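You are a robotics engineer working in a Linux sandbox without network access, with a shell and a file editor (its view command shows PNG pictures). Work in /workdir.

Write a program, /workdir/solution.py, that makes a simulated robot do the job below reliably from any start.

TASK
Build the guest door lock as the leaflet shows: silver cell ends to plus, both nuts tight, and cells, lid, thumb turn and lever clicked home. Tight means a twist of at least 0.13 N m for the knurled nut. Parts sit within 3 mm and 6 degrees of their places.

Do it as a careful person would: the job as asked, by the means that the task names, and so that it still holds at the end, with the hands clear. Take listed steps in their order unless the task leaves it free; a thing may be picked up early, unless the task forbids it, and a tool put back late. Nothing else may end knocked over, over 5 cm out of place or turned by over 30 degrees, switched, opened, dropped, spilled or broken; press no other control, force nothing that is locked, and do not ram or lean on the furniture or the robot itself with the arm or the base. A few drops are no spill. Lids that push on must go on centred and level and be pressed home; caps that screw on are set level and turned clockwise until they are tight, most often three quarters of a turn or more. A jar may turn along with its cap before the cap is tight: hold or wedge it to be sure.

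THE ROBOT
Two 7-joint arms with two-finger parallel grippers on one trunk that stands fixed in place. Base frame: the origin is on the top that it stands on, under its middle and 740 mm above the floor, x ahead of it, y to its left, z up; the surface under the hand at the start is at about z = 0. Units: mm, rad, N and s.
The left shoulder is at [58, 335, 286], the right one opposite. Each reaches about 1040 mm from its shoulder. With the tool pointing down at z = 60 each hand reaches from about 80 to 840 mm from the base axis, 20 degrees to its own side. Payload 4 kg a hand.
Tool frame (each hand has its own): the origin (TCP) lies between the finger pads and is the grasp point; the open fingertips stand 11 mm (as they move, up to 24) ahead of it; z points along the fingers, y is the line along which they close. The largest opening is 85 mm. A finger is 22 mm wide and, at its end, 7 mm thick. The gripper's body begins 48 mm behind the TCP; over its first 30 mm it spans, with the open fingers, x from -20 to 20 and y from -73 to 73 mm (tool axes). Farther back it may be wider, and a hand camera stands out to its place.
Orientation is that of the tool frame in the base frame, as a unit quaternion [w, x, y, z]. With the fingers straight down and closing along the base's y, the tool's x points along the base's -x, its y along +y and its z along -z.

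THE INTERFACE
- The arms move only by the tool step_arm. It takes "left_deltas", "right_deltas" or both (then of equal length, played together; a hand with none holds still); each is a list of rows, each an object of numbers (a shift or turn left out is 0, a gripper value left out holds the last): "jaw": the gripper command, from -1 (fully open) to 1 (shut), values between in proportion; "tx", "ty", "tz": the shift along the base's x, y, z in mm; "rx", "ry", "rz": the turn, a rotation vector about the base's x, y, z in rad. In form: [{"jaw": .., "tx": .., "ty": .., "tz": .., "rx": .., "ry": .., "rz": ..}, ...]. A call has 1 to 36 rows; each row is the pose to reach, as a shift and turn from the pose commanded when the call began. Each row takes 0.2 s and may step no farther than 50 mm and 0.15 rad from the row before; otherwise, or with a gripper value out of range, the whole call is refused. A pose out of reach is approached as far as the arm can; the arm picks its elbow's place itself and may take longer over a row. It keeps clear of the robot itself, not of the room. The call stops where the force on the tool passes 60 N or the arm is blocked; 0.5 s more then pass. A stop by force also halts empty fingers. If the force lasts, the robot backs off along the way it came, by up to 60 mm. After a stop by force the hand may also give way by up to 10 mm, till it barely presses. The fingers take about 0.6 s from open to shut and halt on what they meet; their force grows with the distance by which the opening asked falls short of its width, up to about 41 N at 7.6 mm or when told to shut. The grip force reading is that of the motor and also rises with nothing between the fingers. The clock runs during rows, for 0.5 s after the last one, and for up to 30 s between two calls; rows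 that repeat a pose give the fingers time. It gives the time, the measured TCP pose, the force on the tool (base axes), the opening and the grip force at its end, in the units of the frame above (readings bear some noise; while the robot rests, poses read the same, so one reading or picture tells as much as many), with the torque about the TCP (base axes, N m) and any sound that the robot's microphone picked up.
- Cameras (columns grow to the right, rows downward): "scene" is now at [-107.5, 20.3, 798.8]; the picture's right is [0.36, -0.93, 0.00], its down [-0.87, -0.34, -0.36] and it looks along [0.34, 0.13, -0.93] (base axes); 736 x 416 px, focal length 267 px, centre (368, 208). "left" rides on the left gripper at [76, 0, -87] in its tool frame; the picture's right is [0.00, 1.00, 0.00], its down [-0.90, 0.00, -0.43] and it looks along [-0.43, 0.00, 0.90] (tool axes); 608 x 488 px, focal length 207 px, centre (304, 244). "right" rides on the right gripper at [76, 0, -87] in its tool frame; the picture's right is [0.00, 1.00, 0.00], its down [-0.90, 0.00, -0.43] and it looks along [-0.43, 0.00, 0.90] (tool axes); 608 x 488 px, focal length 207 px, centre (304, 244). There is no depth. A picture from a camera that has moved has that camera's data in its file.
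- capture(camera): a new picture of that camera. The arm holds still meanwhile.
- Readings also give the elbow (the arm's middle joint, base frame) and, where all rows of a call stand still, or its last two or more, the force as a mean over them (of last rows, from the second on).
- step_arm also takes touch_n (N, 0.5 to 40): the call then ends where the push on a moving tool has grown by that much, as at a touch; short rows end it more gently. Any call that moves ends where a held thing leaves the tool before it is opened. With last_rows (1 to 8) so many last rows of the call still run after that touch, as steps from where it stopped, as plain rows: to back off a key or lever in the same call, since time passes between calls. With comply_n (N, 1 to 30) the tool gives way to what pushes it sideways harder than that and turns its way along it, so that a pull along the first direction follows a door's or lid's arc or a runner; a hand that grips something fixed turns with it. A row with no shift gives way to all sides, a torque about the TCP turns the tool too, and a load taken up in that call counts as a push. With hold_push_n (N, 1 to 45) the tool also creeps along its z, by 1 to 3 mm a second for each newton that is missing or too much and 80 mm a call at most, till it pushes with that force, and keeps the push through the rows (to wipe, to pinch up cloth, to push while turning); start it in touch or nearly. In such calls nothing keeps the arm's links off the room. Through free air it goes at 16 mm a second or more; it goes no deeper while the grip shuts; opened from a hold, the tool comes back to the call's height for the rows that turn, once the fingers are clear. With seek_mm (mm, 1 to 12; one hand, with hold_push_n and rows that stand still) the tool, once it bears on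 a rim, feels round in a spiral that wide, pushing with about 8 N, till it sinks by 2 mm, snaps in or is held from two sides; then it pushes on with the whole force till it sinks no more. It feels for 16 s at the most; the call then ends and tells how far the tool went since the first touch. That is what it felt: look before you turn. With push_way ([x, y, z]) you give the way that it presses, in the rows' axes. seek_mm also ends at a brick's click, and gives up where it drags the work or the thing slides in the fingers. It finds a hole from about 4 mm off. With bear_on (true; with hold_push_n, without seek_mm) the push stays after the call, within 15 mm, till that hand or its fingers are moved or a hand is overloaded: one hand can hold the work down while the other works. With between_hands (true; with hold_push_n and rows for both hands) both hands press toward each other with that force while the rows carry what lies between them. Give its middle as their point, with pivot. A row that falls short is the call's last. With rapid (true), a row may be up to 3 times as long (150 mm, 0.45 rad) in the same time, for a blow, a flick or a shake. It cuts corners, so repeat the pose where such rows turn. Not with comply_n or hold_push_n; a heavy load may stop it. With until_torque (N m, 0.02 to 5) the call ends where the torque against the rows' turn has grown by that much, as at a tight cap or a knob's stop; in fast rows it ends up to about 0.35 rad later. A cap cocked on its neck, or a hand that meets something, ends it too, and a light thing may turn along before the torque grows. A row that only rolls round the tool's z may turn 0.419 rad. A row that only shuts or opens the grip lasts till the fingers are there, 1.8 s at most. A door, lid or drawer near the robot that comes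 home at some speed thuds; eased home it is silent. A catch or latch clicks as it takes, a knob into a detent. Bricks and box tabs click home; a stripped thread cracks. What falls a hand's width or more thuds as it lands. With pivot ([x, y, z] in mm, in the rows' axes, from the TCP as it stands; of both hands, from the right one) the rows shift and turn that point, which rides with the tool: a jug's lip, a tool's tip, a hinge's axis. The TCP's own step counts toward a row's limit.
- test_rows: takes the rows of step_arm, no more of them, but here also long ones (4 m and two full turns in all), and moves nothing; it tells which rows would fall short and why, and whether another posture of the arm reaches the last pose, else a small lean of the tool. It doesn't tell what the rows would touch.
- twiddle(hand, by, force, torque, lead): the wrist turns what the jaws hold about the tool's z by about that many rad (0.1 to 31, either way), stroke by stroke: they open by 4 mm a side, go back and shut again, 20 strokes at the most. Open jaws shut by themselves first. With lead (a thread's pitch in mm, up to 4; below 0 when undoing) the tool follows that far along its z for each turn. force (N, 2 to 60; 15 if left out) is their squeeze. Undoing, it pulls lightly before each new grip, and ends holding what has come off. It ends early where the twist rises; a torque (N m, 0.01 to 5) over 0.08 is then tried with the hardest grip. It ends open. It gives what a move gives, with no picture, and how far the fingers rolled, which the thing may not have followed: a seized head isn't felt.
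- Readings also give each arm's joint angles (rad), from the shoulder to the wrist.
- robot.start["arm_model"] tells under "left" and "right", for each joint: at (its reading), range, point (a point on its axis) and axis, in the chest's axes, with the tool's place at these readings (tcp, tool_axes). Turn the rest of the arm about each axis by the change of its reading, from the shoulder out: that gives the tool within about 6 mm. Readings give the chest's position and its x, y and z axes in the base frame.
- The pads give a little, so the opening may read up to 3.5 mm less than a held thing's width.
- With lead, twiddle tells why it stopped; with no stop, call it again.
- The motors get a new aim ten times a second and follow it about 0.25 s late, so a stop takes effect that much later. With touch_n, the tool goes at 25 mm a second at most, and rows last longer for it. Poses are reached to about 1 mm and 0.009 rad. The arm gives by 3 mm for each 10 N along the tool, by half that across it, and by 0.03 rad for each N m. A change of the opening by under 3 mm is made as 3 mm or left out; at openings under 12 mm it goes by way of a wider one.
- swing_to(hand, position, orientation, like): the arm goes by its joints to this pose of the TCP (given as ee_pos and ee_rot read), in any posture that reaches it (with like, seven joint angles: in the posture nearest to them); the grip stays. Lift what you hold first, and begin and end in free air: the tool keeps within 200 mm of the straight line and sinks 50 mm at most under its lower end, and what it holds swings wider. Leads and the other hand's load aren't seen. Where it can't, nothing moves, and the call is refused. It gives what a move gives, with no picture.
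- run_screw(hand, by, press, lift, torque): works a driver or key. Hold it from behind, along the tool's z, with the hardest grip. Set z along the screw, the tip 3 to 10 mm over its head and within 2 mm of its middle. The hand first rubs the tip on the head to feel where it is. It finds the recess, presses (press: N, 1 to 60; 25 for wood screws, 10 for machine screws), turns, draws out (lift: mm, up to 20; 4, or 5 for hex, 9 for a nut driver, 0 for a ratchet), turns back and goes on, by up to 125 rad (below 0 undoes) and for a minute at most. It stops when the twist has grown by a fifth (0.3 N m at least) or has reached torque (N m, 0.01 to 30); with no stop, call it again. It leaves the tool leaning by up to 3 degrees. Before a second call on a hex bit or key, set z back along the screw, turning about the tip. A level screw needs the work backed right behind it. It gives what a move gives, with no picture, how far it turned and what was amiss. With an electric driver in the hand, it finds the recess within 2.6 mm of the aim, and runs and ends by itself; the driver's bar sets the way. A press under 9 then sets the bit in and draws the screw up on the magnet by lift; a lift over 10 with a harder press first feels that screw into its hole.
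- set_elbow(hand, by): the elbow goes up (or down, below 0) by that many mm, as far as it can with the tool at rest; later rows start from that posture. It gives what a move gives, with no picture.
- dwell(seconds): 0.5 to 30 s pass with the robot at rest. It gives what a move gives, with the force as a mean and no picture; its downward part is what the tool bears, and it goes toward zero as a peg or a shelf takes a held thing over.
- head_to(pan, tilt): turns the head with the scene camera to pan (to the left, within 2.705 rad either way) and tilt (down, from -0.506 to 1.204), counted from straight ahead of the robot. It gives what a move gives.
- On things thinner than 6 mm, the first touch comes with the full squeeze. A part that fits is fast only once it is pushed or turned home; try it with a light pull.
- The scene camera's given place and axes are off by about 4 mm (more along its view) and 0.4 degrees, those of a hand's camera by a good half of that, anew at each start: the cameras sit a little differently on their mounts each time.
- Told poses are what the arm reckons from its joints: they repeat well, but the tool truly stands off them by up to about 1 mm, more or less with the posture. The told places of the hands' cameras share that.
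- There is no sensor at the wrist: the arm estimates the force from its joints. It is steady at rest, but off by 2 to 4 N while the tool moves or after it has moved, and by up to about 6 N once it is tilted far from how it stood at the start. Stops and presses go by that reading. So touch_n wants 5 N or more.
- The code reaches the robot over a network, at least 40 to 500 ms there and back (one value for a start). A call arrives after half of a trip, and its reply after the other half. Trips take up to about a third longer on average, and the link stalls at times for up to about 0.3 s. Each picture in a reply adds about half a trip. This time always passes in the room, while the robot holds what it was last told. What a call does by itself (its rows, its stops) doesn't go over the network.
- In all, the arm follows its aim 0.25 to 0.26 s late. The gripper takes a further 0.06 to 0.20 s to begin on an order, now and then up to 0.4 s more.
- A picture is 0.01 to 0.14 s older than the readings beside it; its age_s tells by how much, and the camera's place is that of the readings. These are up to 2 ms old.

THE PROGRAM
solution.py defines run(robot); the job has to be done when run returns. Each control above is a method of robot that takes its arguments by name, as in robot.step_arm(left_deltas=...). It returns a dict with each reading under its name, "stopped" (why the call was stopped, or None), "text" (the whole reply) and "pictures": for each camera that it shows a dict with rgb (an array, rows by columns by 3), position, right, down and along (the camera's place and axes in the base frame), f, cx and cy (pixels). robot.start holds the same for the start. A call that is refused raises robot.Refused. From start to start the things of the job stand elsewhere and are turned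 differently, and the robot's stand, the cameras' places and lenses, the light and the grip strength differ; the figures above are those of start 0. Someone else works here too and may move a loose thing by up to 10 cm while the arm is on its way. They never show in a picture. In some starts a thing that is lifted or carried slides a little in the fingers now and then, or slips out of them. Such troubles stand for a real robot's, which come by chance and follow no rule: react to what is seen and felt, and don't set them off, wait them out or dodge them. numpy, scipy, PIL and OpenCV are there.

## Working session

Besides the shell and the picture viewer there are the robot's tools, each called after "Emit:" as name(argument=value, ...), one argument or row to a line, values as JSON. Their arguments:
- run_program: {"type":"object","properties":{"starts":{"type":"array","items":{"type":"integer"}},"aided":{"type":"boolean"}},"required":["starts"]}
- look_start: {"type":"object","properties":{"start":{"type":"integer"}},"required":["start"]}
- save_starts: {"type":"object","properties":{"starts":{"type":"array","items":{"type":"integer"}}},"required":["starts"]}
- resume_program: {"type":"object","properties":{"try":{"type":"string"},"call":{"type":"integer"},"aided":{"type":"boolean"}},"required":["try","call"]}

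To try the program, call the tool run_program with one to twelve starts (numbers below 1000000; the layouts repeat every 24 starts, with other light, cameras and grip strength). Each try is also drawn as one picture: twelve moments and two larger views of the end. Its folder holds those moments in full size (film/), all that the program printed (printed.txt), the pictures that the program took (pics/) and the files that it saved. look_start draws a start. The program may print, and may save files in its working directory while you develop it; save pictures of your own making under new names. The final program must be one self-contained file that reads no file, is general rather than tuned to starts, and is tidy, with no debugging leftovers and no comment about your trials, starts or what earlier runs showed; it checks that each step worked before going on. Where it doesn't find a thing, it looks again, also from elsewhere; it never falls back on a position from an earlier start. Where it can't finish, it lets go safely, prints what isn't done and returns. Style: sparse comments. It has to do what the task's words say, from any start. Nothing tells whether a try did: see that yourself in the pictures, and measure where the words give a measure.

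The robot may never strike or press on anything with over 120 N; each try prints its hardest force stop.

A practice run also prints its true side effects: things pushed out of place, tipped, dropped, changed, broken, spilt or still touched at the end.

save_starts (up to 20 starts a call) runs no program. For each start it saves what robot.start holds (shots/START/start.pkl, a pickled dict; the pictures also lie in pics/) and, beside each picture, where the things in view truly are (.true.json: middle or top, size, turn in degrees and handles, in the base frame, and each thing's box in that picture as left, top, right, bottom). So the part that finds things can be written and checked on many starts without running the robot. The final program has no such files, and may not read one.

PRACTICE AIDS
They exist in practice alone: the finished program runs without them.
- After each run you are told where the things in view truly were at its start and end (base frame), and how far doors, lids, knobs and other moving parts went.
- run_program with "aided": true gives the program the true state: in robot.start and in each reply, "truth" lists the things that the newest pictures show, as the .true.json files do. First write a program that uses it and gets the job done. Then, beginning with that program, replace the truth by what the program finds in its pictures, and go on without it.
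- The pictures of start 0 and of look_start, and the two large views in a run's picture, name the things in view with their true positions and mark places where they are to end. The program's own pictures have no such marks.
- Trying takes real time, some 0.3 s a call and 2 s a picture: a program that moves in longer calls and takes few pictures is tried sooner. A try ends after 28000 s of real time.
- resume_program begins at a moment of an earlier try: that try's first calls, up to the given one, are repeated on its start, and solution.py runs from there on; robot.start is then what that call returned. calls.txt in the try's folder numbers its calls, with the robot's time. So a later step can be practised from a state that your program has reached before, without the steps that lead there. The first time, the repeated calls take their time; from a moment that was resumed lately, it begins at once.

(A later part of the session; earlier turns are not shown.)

```bash
cd /workdir; cat src/p_job.py
```

```text
# ---------------------------------------------------------------- the job

# Where a part goes in the door's frame; how far over that it is clear of the lock, and how far when it has gone in.
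Step = namedtuple('Step', 'kind seat clear entered')
HOLDER_X, ON_CLIPS, CELL_DROP = 90.1, 6.4, 8.0
STEPS = [
    Step('cassette', shift(SPINDLE_X, 0, PLATE), 8, 2.4),
    Step('board', shift(-20.4, 0, 68), 9, 2.4),
    Step('spindle', shift(SPINDLE_X, 0, 44), 38, 6),
    Step('tailpiece', shift(TAILPIECE_X, 0, 44), 24, 6),
    Step('holder', shift(HOLDER_X, 0, PLATE), 8, 2.2),
    *[Step('cell', shift(HOLDER_X + 2.5 + x, y, PLATE + 3.8), 15, CELL_DROP + 0.4)
      for x in (-27.2, 27.2) for y in (11, -11)],
    Step('cover', shift(-63.1, 0, TOP), 58, 3),
    *[Step('nut', shift(x, 0, COVER_TOP), 13, 7) for x in STUD_XS],
    Step('lid', shift(92, 0, TOP), 31, 3),
    Step('thumb turn', shift(TAILPIECE_X, 0, COVER_TOP), 18, 6),
    Step('lever', shift(SPINDLE_X, 0, COVER_TOP), 32, 8),
]
CLICKING = ('cell', 'lid', 'thumb turn', 'lever')
POCKETED = ('cassette', 'board', 'holder', 'cover')
ATTEMPTS = 14
NUT_TORQUE, NUT_GRIP = 0.2, 27.0
RINGS = [apply(turn(z=2 * pi * k / count), radius * X) for radius, count in ((1.3, 6), (2.6, 9)) for k in range(count)]


class Handler(Lookout):
    """Takes parts up, passes them on and lays them down."""

    def take(self, part, way):
        """Tells whether it has the part. It leaves it if a last picture shows that things lie otherwise."""
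        arm, part.pose = way.arm, way.part
        self.go_over(arm, way.tool)
        above = raised(way.tool, max(part.skin[:, 2].max() + 30, 80) - tips(way.tool, 85)[2, 3])
        while above[2, 3] < TRAVEL_Z - 20 and self.crowding(above, 85) > 1:
            above = raised(above, 20)
        unstopped(arm.move(self.vantage(arm, above, part), opening=85, rest=2))
        if not self.confirm(part, arm.look()):
            return False
        tool = part.pose @ way.grip.tool
        if self.crowding(tool, way.opening, part) == np.inf:
            return False
        unstopped(arm.move(raised(tool, above[2, 3] - tool[2, 3]), opening=way.opening, rest=3))
        arm.move(tool, step=5, touch_n=9)
        if arm.tool[2, 3] - tool[2, 3] > 1.5:
            arm.move(tool, step=3, touch_n=9)
        trace('  at', untwist(inv(tool) @ arm.tool))  # dbg
        if arm.tool[2, 3] - tool[2, 3] > 2.5:
            raise Lost(part, 'the fingers met something')
        self.grasp(part, way)
        return True

    def vantage(self, arm, above, part):
        """A pose near that one from which the camera sees the part, even behind the door."""
        def fault(tool):
            hidden = 1 - self.shown(arm, tool, part.skin[::5])
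            return min(9, arm.posture(aloft(tool), tool)[1] / 5 + self.crowding(tool, 85)) + 10 * hidden

        if self.shown(arm, above, part.skin[::5]) > 0.8:
            return above
        back = -unit(above[:3, 0] * [1, 1, 0])
        return min((shift(*step * back + rise * UP) @ above for step in (0, 40, 80, 120) for rise in (0, 40)), key=fault)

    def grasp(self, part, way):
        arm, grip = way.arm, way.grip
        arm.set_jaws(0)
        if not max(2, grip.width - 4.5) < arm.opening < grip.width + 2.5:
            trace('  width', arm.opening, grip.width)  # dbg
            arm.set_jaws(way.opening)
            raise Lost(part, 'the fingers missed it')
        off = untwist(inv(arm.tool) @ part.pose @ grip.tool) * [1, 0, 1, 0, 1, 0]
        arm.load, arm.hold = part, twist(off) @ inv(grip.tool)

    def check_hold(self, arm, view):
        """Finds where the load sits between the fingers. Tells how far that is from where it was taken to be."""
        part, hand = arm.load, view.hand.pose
        part.pose, frame = hand @ arm.hold, tips(hand, arm.opening) @ shift(z=-5)
        frame = frame @ turn(y=np.arctan2(-frame[2, 0], -frame[2, 2]))
        sideways = 6 * (part.kind in (*POCKETED, 'lid', 'lever'))
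        support = refit(part, [view], self.things(part), frame, (0.9, 0.4, 0.6), (0.01, 0.006, 0.01),
                        (sideways, 0, 10, 0, 0.08, 0), np.linspace(-0.48, 0.48, 7))
        change = untwist(inv(frame) @ part.pose @ inv(hand @ arm.hold) @ frame)
        trace('  in hand', change * [1, 1, 1, 57, 57, 57], part.dbg, SPY.off(part))  # dbg
        if support < 0.25:
            raise Trouble('it does not sit in the fingers as it should')
        arm.hold = inv(hand) @ part.pose
        return norm(change * [1, 1, 1, 30, 30, 0])

    def hand_over(self, part, first, air, second):
        giver, taker = first.arm, second.arm
        self.carry(giver, air @ inv(giver.hold))
        self.check_hold(giver, giver.look())
        second = second._replace(opening=min(85, second.grip.width + 20))
        back = part.pose @ second.grip.tool @ shift(z=-70)
        taker.swing(back, taker.joints_for(back))
        unstopped(taker.move(back @ shift(z=30), opening=second.opening, rest=3))
        view = taker.look()
        sweep(part, [view], [], view.pose @ shift(*apply(inv(view.pose), part.middle)), (7, 7, 0, 0, 0, 0.08))
        fit([part], [view], [], [play(part, shift(*part.middle), 2.0, 0.03)])
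        trace('  seen by taker', edge_support(part, [view], []), untwist(inv(air) @ part.pose), SPY.off(part))  # dbg
        tool = part.pose @ second.grip.tool
        try:
            unstopped(taker.move(tool @ shift(z=-35), step=10))
            taker.move(tool, step=4, touch_n=9)
            if norm((taker.tool - tool)[:3, 3]) > 4:
                raise Trouble('the other hand did not get to it')
            self.grasp(part, second)
        except Trouble:
            taker.move(back, step=10)
            raise
        giver.load = None
        giver.set_jaws(min(85, first.grip.width + 20))
        unstopped(giver.move(giver.tool @ shift(z=-90), step=20))

    def lay_down(self, way, rest):
        """Lets go of the load on the bench. Tells whether it surely lies as planned."""
        arm, part, tool = way.arm, way.arm.load, way.part @ inv(way.arm.hold)
        self.carry(arm, raised(tool, 25))
        arm.move(tool, step=3, touch_n=7)
        arm.let_go(way.opening)
        part.pose = rest
        return angle_between(way.part, rest) < 0.15

    def put_aside(self, arm):
        """Sets the load down on a free spot."""
        part = arm.load
        arm.move(raised(arm.tool, 60), step=5, touch_n=20)
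        places = lay_downs(self, part, [(0, arm, Grip(inv(arm.hold), arm.opening + 1, 0))])
        if not places:
            raise NoWay('there is no place to put it down')
        self.lay_down(*min(places, key=lambda place: place[0] + norm(place[1].joints - arm.joints))[1:])
        return part


class Job(Handler):
    def plan(self, step):
        """The next part, and the best of three ways with it: straight to its seat, to a better spot, or from hand to hand."""
        grips, cell, plans = GRIPS[step.kind], step.kind == 'cell', []
        seat = raised(self.door.pose @ step.seat, CELL_DROP * cell)
        for part in self.hunt(step.kind):
            source = Station(self, part, part.pose, (14, 7))
            target = Station(self, part, seat, (4 if cell else 5,), 0.1 if part.kind == 'nut' else 0.9)
            cost, ways = min(best_ways(self.arms, grips, source, target), default=(np.inf, None))
            plans.append((cost - 4 * (part.middle[2] > TOP), 'direct', ways, source, target))
        for *_, source, target in plans[:] if min(plan[0] for plan in plans) > 7 else []:
            if source.part.shape.radius > 24:
                cost, ways = plan_handover(self.arms, grips, source, target)
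                plans.append((cost + 3, 'handover', ways, source, target))
            cost, ways = plan_detour(self, grips, source, target, min(plan[0] for plan in plans) - 2)
            plans.append((cost + 2, 'detour', ways, source, target))
        cost, how, ways, source, _ = min(plans, key=lambda plan: (plan[2] is None, plan[0]))
        if ways is None:
            self.bad_tools.clear()
            raise Lost(source.part, 'there is no way to take it')
        trace('plan', step.kind, how, ways[0].arm.side, '%.1f' % cost, 'lean %.2f %.2f' % (lean(ways[0].tool), lean(ways[-1].tool)), ways[0].opening, ways[0].tool[:3, 3], ways[-1].tool[:3, 3], SPY.off(source.part))  # dbg
        return source.part, how, ways

    @contextlib.contextmanager
    def trying(self, way):
        """A way that leads to trouble is not chosen again, unless the part merely got lost."""
        try:
            yield
        except Trouble as trouble:
            if not isinstance(trouble, Lost) or 'fingers' in str(trouble):
                self.bad_tools.append((way.arm, way.tool))
            raise

    def attempt(self, step):
        """Tells whether the part is now fitted."""
        part, how, ways = self.plan(step)
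        first, last = ways[0], ways[-1]
        with self.trying(first):
            if not self.take(part, first):
                return False
        with self.trying(last):
            if how == 'detour':
                if not self.lay_down(last, ways[1]):
                    self.look_for(part)
                return False
            if how == 'handover':
                self.hand_over(part, *ways)
            arm, seat = last.arm, raised(last.part, -CELL_DROP * (part.kind == 'cell'))
            try:
                self.carry(arm, raised(seat, step.clear + 10) @ inv(arm.hold))
                fast = self.insert(step, arm, seat)
                arm.let_go(last.opening)
            except Lost:
                fast = False  # What slips out over its seat may well fall into it.
                if norm((part.pose - seat)[:2, 3]) > 30:
                    raise
            if not (fast or self.secure(part, arm, seat)):
                raise Lost(part, 'it does not sit right')
        part.pose = seat
        self.loose.remove(part)
        self.fitted.append(part)
        return True

    def sight(self, arm):
        """A picture over the door. The hand's pose in it is put right by the door."""
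        view = arm.look()
        fit([self.door], [view], self.things(self.door), [play(view.hand, view.hand.pose, 1.0, 0.002)])
        return view

    def line_up(self, step, arm, seat):
        """Brings the load just over its seat. Returns the tool's pose that seats it."""
        for _ in range(3):
            view = self.sight(arm)
            change = self.check_hold(arm, view)
            tool = arm.tool @ inv(view.hand.pose) @ seat @ inv(arm.hold)
            if self.crowding(raised(tool, step.entered + 1), arm.opening, arm.load) == np.inf:
                raise Trouble('it has slid too far in the fingers')
            if change < 3:
                break
            unstopped(arm.move(raised(tool, step.clear + 10), step=10, rest=2))
        past_cover = shift(*2 * (step.kind == 'lid') * self.door.pose[:3, 0])
        arm.reach(past_cover @ raised(tool, step.clear), 5)
        if step.kind == 'lid':
            arm.move(past_cover @ raised(tool, 16), raised(tool, 12), step=3, touch_n=8)
        return tool

    def insert(self, step, arm, seat):
        """Puts the load into its seat. Tells whether it has clicked home or is screwed tight."""
        for _ in range(2):
            tool = self.line_up(step, arm, seat)
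            arm.heard = ''
            height = self.feel_in(step, arm, tool)
            if height < step.entered + 1.2 and norm((arm.tool - tool)[:2, 3]) < 5:
                if step.kind != 'nut':
                    return arm.clicked and height < 3
                if height > 2 and self.tighten(arm.load, arm, seat, height):
                    return True
            trace('  again')  # dbg
            arm.move(raised(arm.tool, tool[2, 3] + step.clear + 10 - arm.tool[2, 3]), step=5, touch_n=20, rest=2)
        raise Trouble('it does not go in')

    def feel_in(self, step, arm, tool):
        """Lowers the load, and feels round where it may bear on a rim. Tells how far over its seat it ends."""
        if step.kind == 'cell':
            releases = [raised(tool, height) for height in np.linspace(ON_CLIPS, CELL_DROP, 5)]
            arm.move(next((t for t in releases if self.crowding(t, 18, arm.load) < np.inf), releases[-1]), step=3, touch_n=7)
            trace('  cell', arm.tool[:3, 3] - tool[:3, 3])  # dbg
            return arm.tool[2, 3] - tool[2, 3]
        height = arm.lower(tool, 7)
        heights = [height]  # dbg
        if step.kind in POCKETED:
            arm.seek()
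        height = arm.lower(tool, 12)
        for aside in RINGS:
            heights.append(height)  # dbg
            if height < step.entered:
                break
            arm.move(raised(arm.tool, 3), shift(*aside) @ raised(tool, height + 3), step=3)
            height = arm.lower(tool, 10)
        trace('  heights', np.array(heights), (arm.tool - tool)[:2, 3], arm.read('contact_force'))  # dbg
        return height

    def tighten(self, nut, arm, seat, height):
        """Screws down a nut that sits that far over its seat. If it binds early or does not catch, it is taken off."""
        tool = flat(*seat[:3, 3] + (height + NUT_GRIP) * UP, yaw_of(arm.tool @ DOWN)) @ DOWN
        regrip = not arm.load or lean(arm.tool) > 0.04 or norm((tool - arm.tool)[:3, 3]) > 3.5
        arm.load = None
        if regrip:
            arm.set_jaws(30)
            unstopped(arm.move(raised(tool, arm.tool[2, 3] - tool[2, 3]), rest=2))
            arm.reach(tool, 6)
        stopped, turned = arm.screw(60, NUT_TORQUE)
        trace('  nut', regrip, stopped, turned)  # dbg
        if 'torque asked for' in stopped and turned / (2 * pi) * NUT_PITCH > height - 2.5:
            return True
        if arm.opening > 10:
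            arm.screw(-60, 3 * NUT_TORQUE)
        if not 10 < arm.opening < 21:
            arm.let_go(30)
            raise Lost(nut, 'the nut did not go on')
        arm.load, arm.hold = nut, inv(tool) @ raised(seat, height)
        return False

    def inspect(self, part, arm, seat, height):
        """Fits a part that was left that far over its seat to two pictures. Returns its twist from the seat."""
        clear = max(135, apply(seat, part.shape.high)[2] + 30)
        above = raised(arm.tool, clear - tips(arm.tool, 85)[2, 3])
        unstopped(arm.move(above, step=20))
        asides = [shift(*step * above[:3, axis] * [1, 1, 0]) @ above for axis, step in ((0, -70), (1, 60), (1, -60))]
        views = []
        for tool in above, min(asides, key=lambda tool: min(99, arm.posture(tool)[1]) // 1.5):
            unstopped(arm.move(tool, step=25, opening=85, rest=3))
            views.append(self.sight(arm))
        part.pose, centre = raised(seat, height), shift(*part.shape.middle)
        support = refit(part, views, self.things(part), shift(*part.middle), (2, 2, 0.5 if part.kind in PINS else 1.5),
                        0.04, (9, 9, 7, 0, 0, 0.09 * (part.shape.radius > 40)))
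        off = untwist(inv(seat @ centre) @ part.pose @ centre)
        trace('  seated', off * [1, 1, 1, 57, 57, 57], 'support %.2f' % support, SPY.off(Thing(part.kind, seat)))  # dbg
        if support < 0.27:
            raise Lost(part, 'it is not at its seat')
        return off * [1, 1, 1, part.kind != 'cell', 1, part.kind != 'nut']

    def poke(self, part, arm, seat):
        """Pushes a part home with the shut fingertips. Tells whether it clicked."""
        points = apply(arm.tool, gripper(0.0).skin)
        tip = points[points[:, 2] < points[:, 2].min() + 1].mean(0)
        tool = shift(*apply(seat, part.shape.high * UP) - tip) @ arm.tool
        unstopped(arm.move(raised(tool, arm.tool[2, 3] - tool[2, 3]), opening=0, rest=3))
        arm.reach(raised(tool, 14), 15)
        arm.heard = ''
        clicked = arm.click(tool)
        unstopped(arm.move(raised(arm.tool, 20), step=10))
        return clicked

    def secure(self, part, arm, seat):
        """Checks a part that was left at its seat, and clicks or screws it home where that is still to do."""
        off = self.inspect(part, arm, seat, {'cell': ON_CLIPS, 'lever': 3, 'nut': 5}.get(part.kind, 0))
        if part.kind not in (*CLICKING, 'nut'):
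            return norm(off[:2]) < 2.8 and off[2] < 2.6 and norm(off[3:]) < radians(5.5)
        if norm(off[:2]) > 3.5 or norm(off[3:]) > 0.15:
            return False
        if part.kind in CLICKING:
            return self.poke(part, arm, seat)
        if self.tighten(part, arm, seat, np.clip(off[2], 0, 5.5)):
            arm.let_go(30)
        return not arm.load

    def do(self, step):
        self.bad_tools.clear()
        lost = None
        for _ in range(ATTEMPTS):
            try:
                self.recover(lost)
                lost = None
                if self.attempt(step):
                    return
            except Trouble as trouble:
                print(f'{step.kind}: {trouble}')
                lost = getattr(trouble, 'part', lost)
        raise Trouble(f'the {step.kind} could not be fitted')

    def recover(self, lost):
        """Empties the hands, and looks for what is lost."""
        for arm in self.arms:
            if arm.load:
                lost = self.put_aside(arm)
        if lost:
            self.look_for(lost)

    def stand_clear(self):
        for arm in sorted(self.arms, key=lambda arm: arm.parked):
            for _ in range(3):
                with contextlib.suppress(Trouble):
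                    if arm.load:
                        self.put_aside(arm)
                    arm.park()


def run(robot):
    job = Job(robot)
    globals()['JOB'] = job  # dbg
    try:
        job.survey()
        for step in STEPS:
            globals()['TAG'] = step.kind  # dbg
            job.do(step)
        print('The lock is built.')
    except Trouble as trouble:
        print(f'Stopped: {trouble}. Not fitted:', ', '.join(step.kind for step in STEPS[len(job.fitted):]))
    finally:
        job.stand_clear()
```

```bash
cd /workdir; cat src/a_geom.py src/b_shape.py src/c2_grip.py src/c_models.py
```

```text
"""Builds the guest door lock. Lengths are in mm; poses are 4 x 4 matrices in the base frame."""
import contextlib
import functools
import itertools
from collections import namedtuple
from types import SimpleNamespace

import cv2
import numpy as np
from numpy import pi, radians
from numpy.linalg import inv, norm
from scipy.ndimage import distance_transform_edt, maximum_filter, minimum_filter, uniform_filter1d
from scipy.optimize import linprog
from scipy.spatial.distance import cdist
from scipy.spatial.transform import Rotation

# ---------------------------------------------------------------- geometry

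UP = np.array([0.0, 0.0, 1.0])


def turn(x=0.0, y=0.0, z=0.0):
    pose = np.eye(4)
    pose[:3, :3] = cv2.Rodrigues(np.array([x, y, z], float))[0]
    return pose


def shift(x=0.0, y=0.0, z=0.0):
    pose = np.eye(4)
    pose[:3, 3] = x, y, z
    return pose


def flat(x, y, z, yaw):
    return shift(x, y, z) @ turn(z=yaw)


def apply(pose, points):
    return np.asarray(points, float) @ pose[:3, :3].T + pose[:3, 3]


def rotvec(pose):
    return Rotation.from_matrix(pose[:3, :3]).as_rotvec()


def twist(step):
    return shift(*step[:3]) @ turn(*step[3:])


def untwist(pose):
    return np.r_[pose[:3, 3], rotvec(pose)]


def yaw_of(pose):
    return np.arctan2(pose[1, 0], pose[0, 0])


def wrap(angle, period=2 * pi):
    return (angle + period / 2) % period - period / 2


def unit(v):
    return v / (norm(v, axis=-1, keepdims=True) + 1e-12)


def tilted(way):
    """The least turn that takes z to that direction."""
    axis = np.cross(UP, way)
    return turn(*(unit(axis) if axis.any() else np.array([1, 0, 0])) * np.arccos(np.clip(unit(way)[2], -1, 1)))


def raised(pose, dz):
    return shift(z=dz) @ pose


def angle_between(a, b):
    return norm(rotvec(a @ inv(b)))


DOWN = turn(y=pi)

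# ---------------------------------------------------------------- shapes

# A box, or with an axis a cylinder. Its edges count in a fit with the weight "trust".
Solid = namedtuple('Solid', 'lo hi stuff axis trust')


def box(x, y, z, stuff, axis=None, trust=1.0):
    """A span is (from, to) or a half width."""
    spans = np.array([s if np.ndim(s) else (-s, s) for s in (x, y, z)], float)
    return Solid(spans.min(1), spans.max(1), stuff, axis, trust)


def post(x, y, radius, z, stuff, trust=1.0):
    return box((x - radius, x + radius), (y - radius, y + radius), z, stuff, 2, trust)


def hood(x, y, z, end, stuff):
    """A thin shell that is open below and at one end."""
    return [box(x, y, (z - 2, z), stuff), box((end * (x - 2), end * x), y, (0, z - 2), stuff),
            *[box((end * (x - 2), -end * x), (s * (y - 2), s * y), (0, z - 2), stuff) for s in SIGNS]]


def on(z):
    """The span of a mark on a face at height z."""
    return z, z + 0.05


class Shape:
    def __init__(self, solids, spacing=1.5):
        self.solids = solids
        self.spacing = spacing
        self.lo = np.array([s.lo for s in solids])
        self.hi = np.array([s.hi for s in solids])
        self.stuff = np.array([STUFFS.index(s.stuff) for s in solids])
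        self.bulky = (self.hi - self.lo).min(1) > 0.1
        self.low, self.high = self.lo.min(0), self.hi.max(0)
        self.middle, self.radius = (self.low + self.high) / 2, norm(self.high - self.low) / 2
        self.balance = np.average((self.lo + self.hi) / 2, 0, (self.hi - self.lo).prod(1))

    def cast(self, eye, rays):
        """For unit rays from the eye: how far they go, and the solid and face they meet."""
        best, met = np.full(len(rays), np.inf), np.zeros(len(rays), int)
        faces = np.zeros(len(rays), int)
        rays = np.where(np.abs(rays) < 1e-9, 1e-9, rays)
        for i, s in enumerate(self.solids):
            a, b = (s.lo - eye) / rays, (s.hi - eye) / rays
            enter, leave = np.minimum(a, b), np.maximum(a, b).min(1)
            face, enter = enter.argmax(1), enter.max(1)
            if s.axis is not None:
                across = [k for k in range(3) if k != s.axis]
                start, way = (eye - (s.lo + s.hi) / 2)[across], rays[:, across]
                radius = (s.hi - s.lo)[across].mean() / 2 - 0.01
                a, b = (way ** 2).sum(1), way @ start
                gap = b * b - a * (start @ start - radius ** 2)
                root = np.sqrt(np.maximum(gap, 0))
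                face = np.where((-b - root) / a > enter, 3, face)
                enter = np.maximum(enter, (-b - root) / a)
                leave = np.where(gap > 0, np.minimum(leave, (root - b) / a), -np.inf)
            hit = (enter < leave) & (enter > 0) & (enter < best)
            best[hit], met[hit], faces[hit] = enter[hit], i, face[hit]
        return best, met, faces

    def edges(self, eye):
        """Points on the edges and outlines, with their directions, solids and edge numbers."""
        found = []
        for i, s in enumerate(self.solids):
            if not s.trust:
                continue
            size, unit = s.hi - s.lo, np.eye(3)
            ends = [(1,) if size[k] < 0.1 else (0, 1) for k in range(3)]
            lines = []
            if s.axis is None:
                for k in range(3):
                    u, v = (k + 1) % 3, (k + 2) % 3
                    lines += [(k, a * unit[u] + b * unit[v]) for a in ends[u] for b in ends[v]]
            else:
                k, u, v = s.axis, (s.axis + 1) % 3, (s.axis + 2) % 3
                angles = np.linspace(0, 2 * pi, max(12, int(pi * size[u] / self.spacing)), False)
                cos, sin = np.cos(angles)[:, None], np.sin(angles)[:, None]
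                ring = (1 + cos) / 2 * unit[u] + (1 + sin) / 2 * unit[v]
                found += [(s.lo + (ring + a * unit[k]) * size, cos * unit[v] - sin * unit[u], i)
                          for a in ends[k]]
                off = eye - (s.lo + s.hi) / 2
                spread = np.arccos(min(1.0, size[u] / 2 / (np.hypot(off[u], off[v]) + 1e-9)))
                for a in np.arctan2(off[v], off[u]) + np.array([-spread, spread]):
                    lines.append((k, (1 + np.cos(a)) / 2 * unit[u] + (1 + np.sin(a)) / 2 * unit[v]))
            for k, corner in lines:
                if size[k] > 2.5:
                    count = int(np.clip(size[k] / self.spacing, 2, 50))
                    along = np.linspace(1, size[k] - 1, count)[:, None] * unit[k]
                    found.append((s.lo + corner * size + along, np.tile(unit[k], (count, 1)), i))
        counts = [len(f[0]) for f in found]
        return (np.vstack([f[0] for f in found]), np.vstack([f[1] for f in found]),
                np.repeat([f[2] for f in found], counts), np.repeat(np.arange(len(found)), counts))

    def skin(self):
        """Points on the surface, closer together on small solids."""
        found = []
        for s in itertools.compress(self.solids, self.bulky):
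            half = (s.hi - s.lo) / 2
            spacing = np.clip(np.median(half) / 2.2, 3, 10)
            grid = np.meshgrid(*[np.linspace(-1, 1, int(2 * h / spacing) + 2) for h in half])
            points = np.stack(grid, -1).reshape(-1, 3)
            points = points[np.abs(points).max(1) == 1]
            if s.axis is not None:
                across = [k for k in range(3) if k != s.axis]
                points[:, across] /= np.maximum(norm(points[:, across], axis=1), 1)[:, None]
            found.append(s.lo + (1 + points) * half)
        points = np.vstack(found)
        return points[self.distance(points) > -0.3]

    def distance(self, points):
        """How far the points are from the shape; below 0 inside it."""
        best = np.full(len(points), np.inf)
        for s in itertools.compress(self.solids, self.bulky):
            off, half = np.abs(points - (s.lo + s.hi) / 2), (s.hi - s.lo) / 2
            if s.axis is None:
                out = off - half
            else:
                u, v = (s.axis + 1) % 3, (s.axis + 2) % 3
                out = np.c_[np.hypot(off[:, u], off[:, v]) - half[u], off[:, s.axis] - half[s.axis]]
            best = np.minimum(best, norm(np.maximum(out, 0), axis=1) + np.minimum(out.max(1), 0))
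        return best


class Thing:
    def __init__(self, kind, pose, shape=None):
        self.kind, self.pose, self.shape = kind, pose, shape or SHAPES[kind]

    @property
    def middle(self):
        return apply(self.pose, self.shape.middle)

    @property
    def skin(self):
        return apply(self.pose, self.shape.skin)

    def cast(self, eye, rays, limits):
        """The rays that meet the thing within their limits, how far they go, and the stuff and face they meet."""
        off, back = self.middle - eye, inv(self.pose)
        near = np.flatnonzero(off @ off - (rays @ off) ** 2 < self.shape.radius ** 2)
        if not len(near):
            return near, near, near, near
        far, met, face = self.shape.cast(apply(back, eye), rays[near] @ back[:3, :3].T)
        hit = far < limits[near]
        return near[hit], far[hit], self.shape.stuff[met[hit]], face[hit]

    def gap(self, points, enough=15.0):
        """The least distance from the points, as far as it is under enough."""
        local = apply(inv(self.pose), points)
        local = local[((local > self.shape.low - enough) & (local < self.shape.high + enough)).all(1)]
        return min(enough, self.shape.distance(local).min()) if len(local) else enough


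def tip_reach(opening):
    """How far the fingertips stand ahead of the TCP."""
    return float(np.interp(opening, [0, 8, 21, 42, 64, 85], [24.4, 24.7, 24.5, 22.6, 18.3, 11.2]))


@functools.cache
def gripper(opening):
    half, tip = opening / 2, tip_reach(opening)
    solids = [box(20, 42, (-103, -48), 'black', trust=0),
              box((-55, -20), 18, (-125, -85), 'black', trust=0),
              box((60, 99), 18, (-135, -88), 'black', trust=0),
              box((-45, 85), 50, (-178, -133), 'white', trust=0),
              post(0, 0, 40, (-135, -100), 'black', 0),
              post(0, 0, 46, (-310, -178), 'white', 0)]
    for s in SIGNS:
        solids += [box(11, (s * half, s * (half + 6.7)), (tip - 37.5, tip), 'black'),
                   box(9, (s * (half + 6), s * (half + 13)), (tip - 40, tip - 6), 'black', trust=0),
                   box(14.5, (s * (half + 1), s * (half + 20)), (tip - 50, tip - 36), 'black', trust=0),
                   box(14.5, (s * (half + 10), s * (half + 35)), (tip - 62, tip - 44), 'black', trust=0),
                   box(19.5, (s * (half / 2 + 1), s * (half / 2 + 47)), (-62, tip - 56), 'black', trust=0),
                   box(19.5, (s * 10, s * 72), (-90, -55), 'black', trust=0)]
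    return Shape(solids)

# ---------------------------------------------------------------- the kit
# Each thing's origin lies under its middle. The door's x runs towards the cells, its y towards its label.

STUFFS = ['table', 'door', 'wood', 'brass', 'green', 'blue', 'red', 'steel', 'grey', 'black', 'white']
LETTERS = (70, 25)
WORK_AREA = (350, 600)
TOP, PLATE, COVER_TOP = 60.0, 64.0, 86.0
SPINDLE_X, TAILPIECE_X, STUD_XS = -101.4, -57.4, (-140.5, 15.6)
SIGNS = (-1, 1)
SHAPES = {
    'door': Shape([
        box(185, (-60, 70), (16, TOP), 'door'),
        box(151.4, 24, (TOP, PLATE), 'steel'),
        box((91.7, 148.3), (41.7, 58.3), on(TOP), 'white'),
        *[box((s * 132, s * 168), (-80, 90), (0, 16), 'wood', trust=0) for s in SIGNS],
        box((-113, -89), (-68, -60), (30, 46), 'brass', trust=0),
        box((SPINDLE_X - 24, SPINDLE_X + 24), 24, (PLATE, 68), 'steel', trust=0),
        *[box((48, 138), (s * 22.5, s * 24), (PLATE, 67.5), 'steel', trust=0) for s in SIGNS],
        *[post(x, y, 3.45, (PLATE, 68), 'brass') for x, y in ((-36.4, 14), (-36.4, -14), (-4.4, 7), (-4.4, -14))],
        *[post(x, y, 1.5, (68, 73), 'brass', 0) for x, y in ((-36.4, -14), (-4.4, 7))],
        *[post(x, 0, 3.9, (PLATE, 83.3), 'steel') for x in STUD_XS],
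        *[post(x, 0, 2.3, (83.3, 95), 'steel', 0.3) for x in STUD_XS],
    ]),
    'cassette': Shape([
        box(20, 20, (0, 12), 'grey'),
        post(0, 0, 13, (12, 14), 'brass'),
        box(5.7, 5.7, on(14), 'black', trust=0.2),
    ]),
    'board': Shape([
        box(22, 21, (0, 1.5), 'green'),
        box(8.9, 9.8, (1.5, 12.6), 'steel'),
        box((-6, 11.6), (14.4, 18.8), (1.5, 5), 'white'),
        *[box((x - 3, x + 3), (y - 2.5, y + 2.5), (1.5, 2.6), 'black', trust=0.7)
          for x, y in ((-17, 10), (-17, 0), (0, -16), (15, -8))],
    ]),
    'block': Shape([box(75, 20, (0, 26), 'wood')]),
    'spindle': Shape([box(4, 4, (0, 70), 'steel')]),
    'tailpiece': Shape([box(3, 3, (0, 56), 'brass')]),
    'holder': Shape([
        box((-53.5, 58.5), 22, (0, 2.4), 'black'),
        *[box((2.5 + s * 54.2, 2.5 + s * 56), 22, (2.4, 13.6), 'black') for s in SIGNS],
        *[box((-51.7, 56.7), (s * 19.8, s * 22), (2.4, 11.4), 'black') for s in SIGNS],
        box((1.5, 3.5), 19.8, (2.4, 13.4), 'black', trust=0.5),
        box((-51.7, 56.7), 3, (2.4, 10.2), 'black', trust=0.5),
        box((-58.5, -53.5), 6, (0, 6.5), 'red'),
    ]),
    'cell': Shape([
        box((-25, 12), 7, (0, 14), 'blue', 0),
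        box((12, 25), 7, (0, 14), 'steel', 0),
    ]),
    'cover': Shape([
        *hood(91.5, 28, 26, -1, 'brass'),
        *[post(x, 0, radius, on(26), 'black') for x, radius in ((-76.7, 2.7), (-38.4, 6.9), (5.6, 5.4), (79.3, 2.9))],
    ]),
    'nut': Shape([
        post(0, 0, 8.9, (0, 11.5), 'steel'),
        post(0, 0, 7.6, (11.5, 13.3), 'steel', 0.3),
    ], spacing=0.8),
    'lid': Shape(hood(62.7, 27.8, 26, 1, 'grey')),
    'thumb turn': Shape([
        post(0, 0, 11.8, (0, 6), 'brass'),
        box(17, 6.1, (6, 20.8), 'brass'),
        box(15.8, 4.8, (20.8, 22), 'brass', trust=0.3),
    ]),
    'lever': Shape([
        post(0, 0, 12.8, (0, 44.6), 'brass'),
        box(9.8, (5, 113), (35, 42.4), 'brass'),
        box(6.3, (5, 115), (32.2, 44.7), 'brass'),
    ]),
    'rest': Shape([box(66.5, 20, (0, 8.5), 'wood')]),
    'prop': Shape([box(6.5, 12, (0, 31.5), 'wood'), box((-109.5, -103.5), 3, (0, 11.5), 'steel')]),
}
FOLDS = {'cassette': 4, 'spindle': 4, 'tailpiece': 4, 'nut': 12, 'thumb turn': 2, 'block': 2, 'rest': 2}
# Which of its own directions a thing can have up as it lies. The first is how it is laid out.
X, Y, Z = np.eye(3)
RESTS = {
    'cassette': [Z, -Z, X], 'board': [Z, -Z], 'spindle': [X, Z], 'tailpiece': [X, Z], 'holder': [Z, -Z, Y, -Y],
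    'cell': [Z], 'cover': [Z, -Z, Y, -Y], 'nut': [Z, -Z, X], 'lid': [Z, -Z, Y, -Y],
    'thumb turn': [Z, -Z, Y - 0.38 * Z, X], 'lever': [X - Y / 37, -X - Y / 37, -Z, Z - 0.315 * Y],
    'block': [Z], 'rest': [Z], 'prop': [],
}
KIT = [*RESTS, 'cell', 'cell', 'cell', 'nut', 'rest']
PINS = ('spindle', 'tailpiece')
PRINTED = {'lid': 26, 'holder': 2.4}  # the heights of faces with print on them
# Things that stand in or on another, and where.
STANDS = {'spindle': ('block', shift(-50, 0, 6)), 'tailpiece': ('block', shift(z=6)), 'prop': ('rest', shift(60, 0, 8.5))}


def alike(kind):
    """The turns that leave a thing looking the same."""
    count = FOLDS.get(kind, 1)
    turns = [turn(z=2 * pi * k / count) for k in range(count)]
    if kind in PINS:
        turns += [shift(z=SHAPES[kind].high[2]) @ turn(x=pi) @ same for same in turns]
    return turns


def lying(kind, up):
    """The pose of a thing that lies on z = 0 with its middle over the origin."""
    shape = SHAPES[kind]
    pose = tilted(up).T @ shift(*-shape.middle)
    return raised(pose, -apply(pose, shape.skin)[:, 2].min())


def tipped(kind, ups):
    """Which of its directions a thing has up once it has tipped over, for each that it has up when let go."""
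    points = SHAPES[kind].skin - SHAPES[kind].balance
    for _ in range(70):
        low = points[(ups @ points.T).argmin(-1)]
        ups = unit(ups + 0.03 * unit(low - (low * ups).sum(-1, keepdims=True) * ups))
    rests = np.array([same[:3, :3] @ unit(up) for up in RESTS[kind] for same in alike(kind)])
    return rests[(ups @ rests.T).argmax(-1)]


def settled(kind, pose, up):
    """The pose on the bench that a thing falls into, to end with that direction of its own up."""
    centre = apply(pose, SHAPES[kind].middle)
    pose = shift(*centre) @ tilted(pose[:3, :3] @ up).T @ shift(*-centre) @ pose
    return raised(pose, -apply(pose, SHAPES[kind].skin)[:, 2].min())
```

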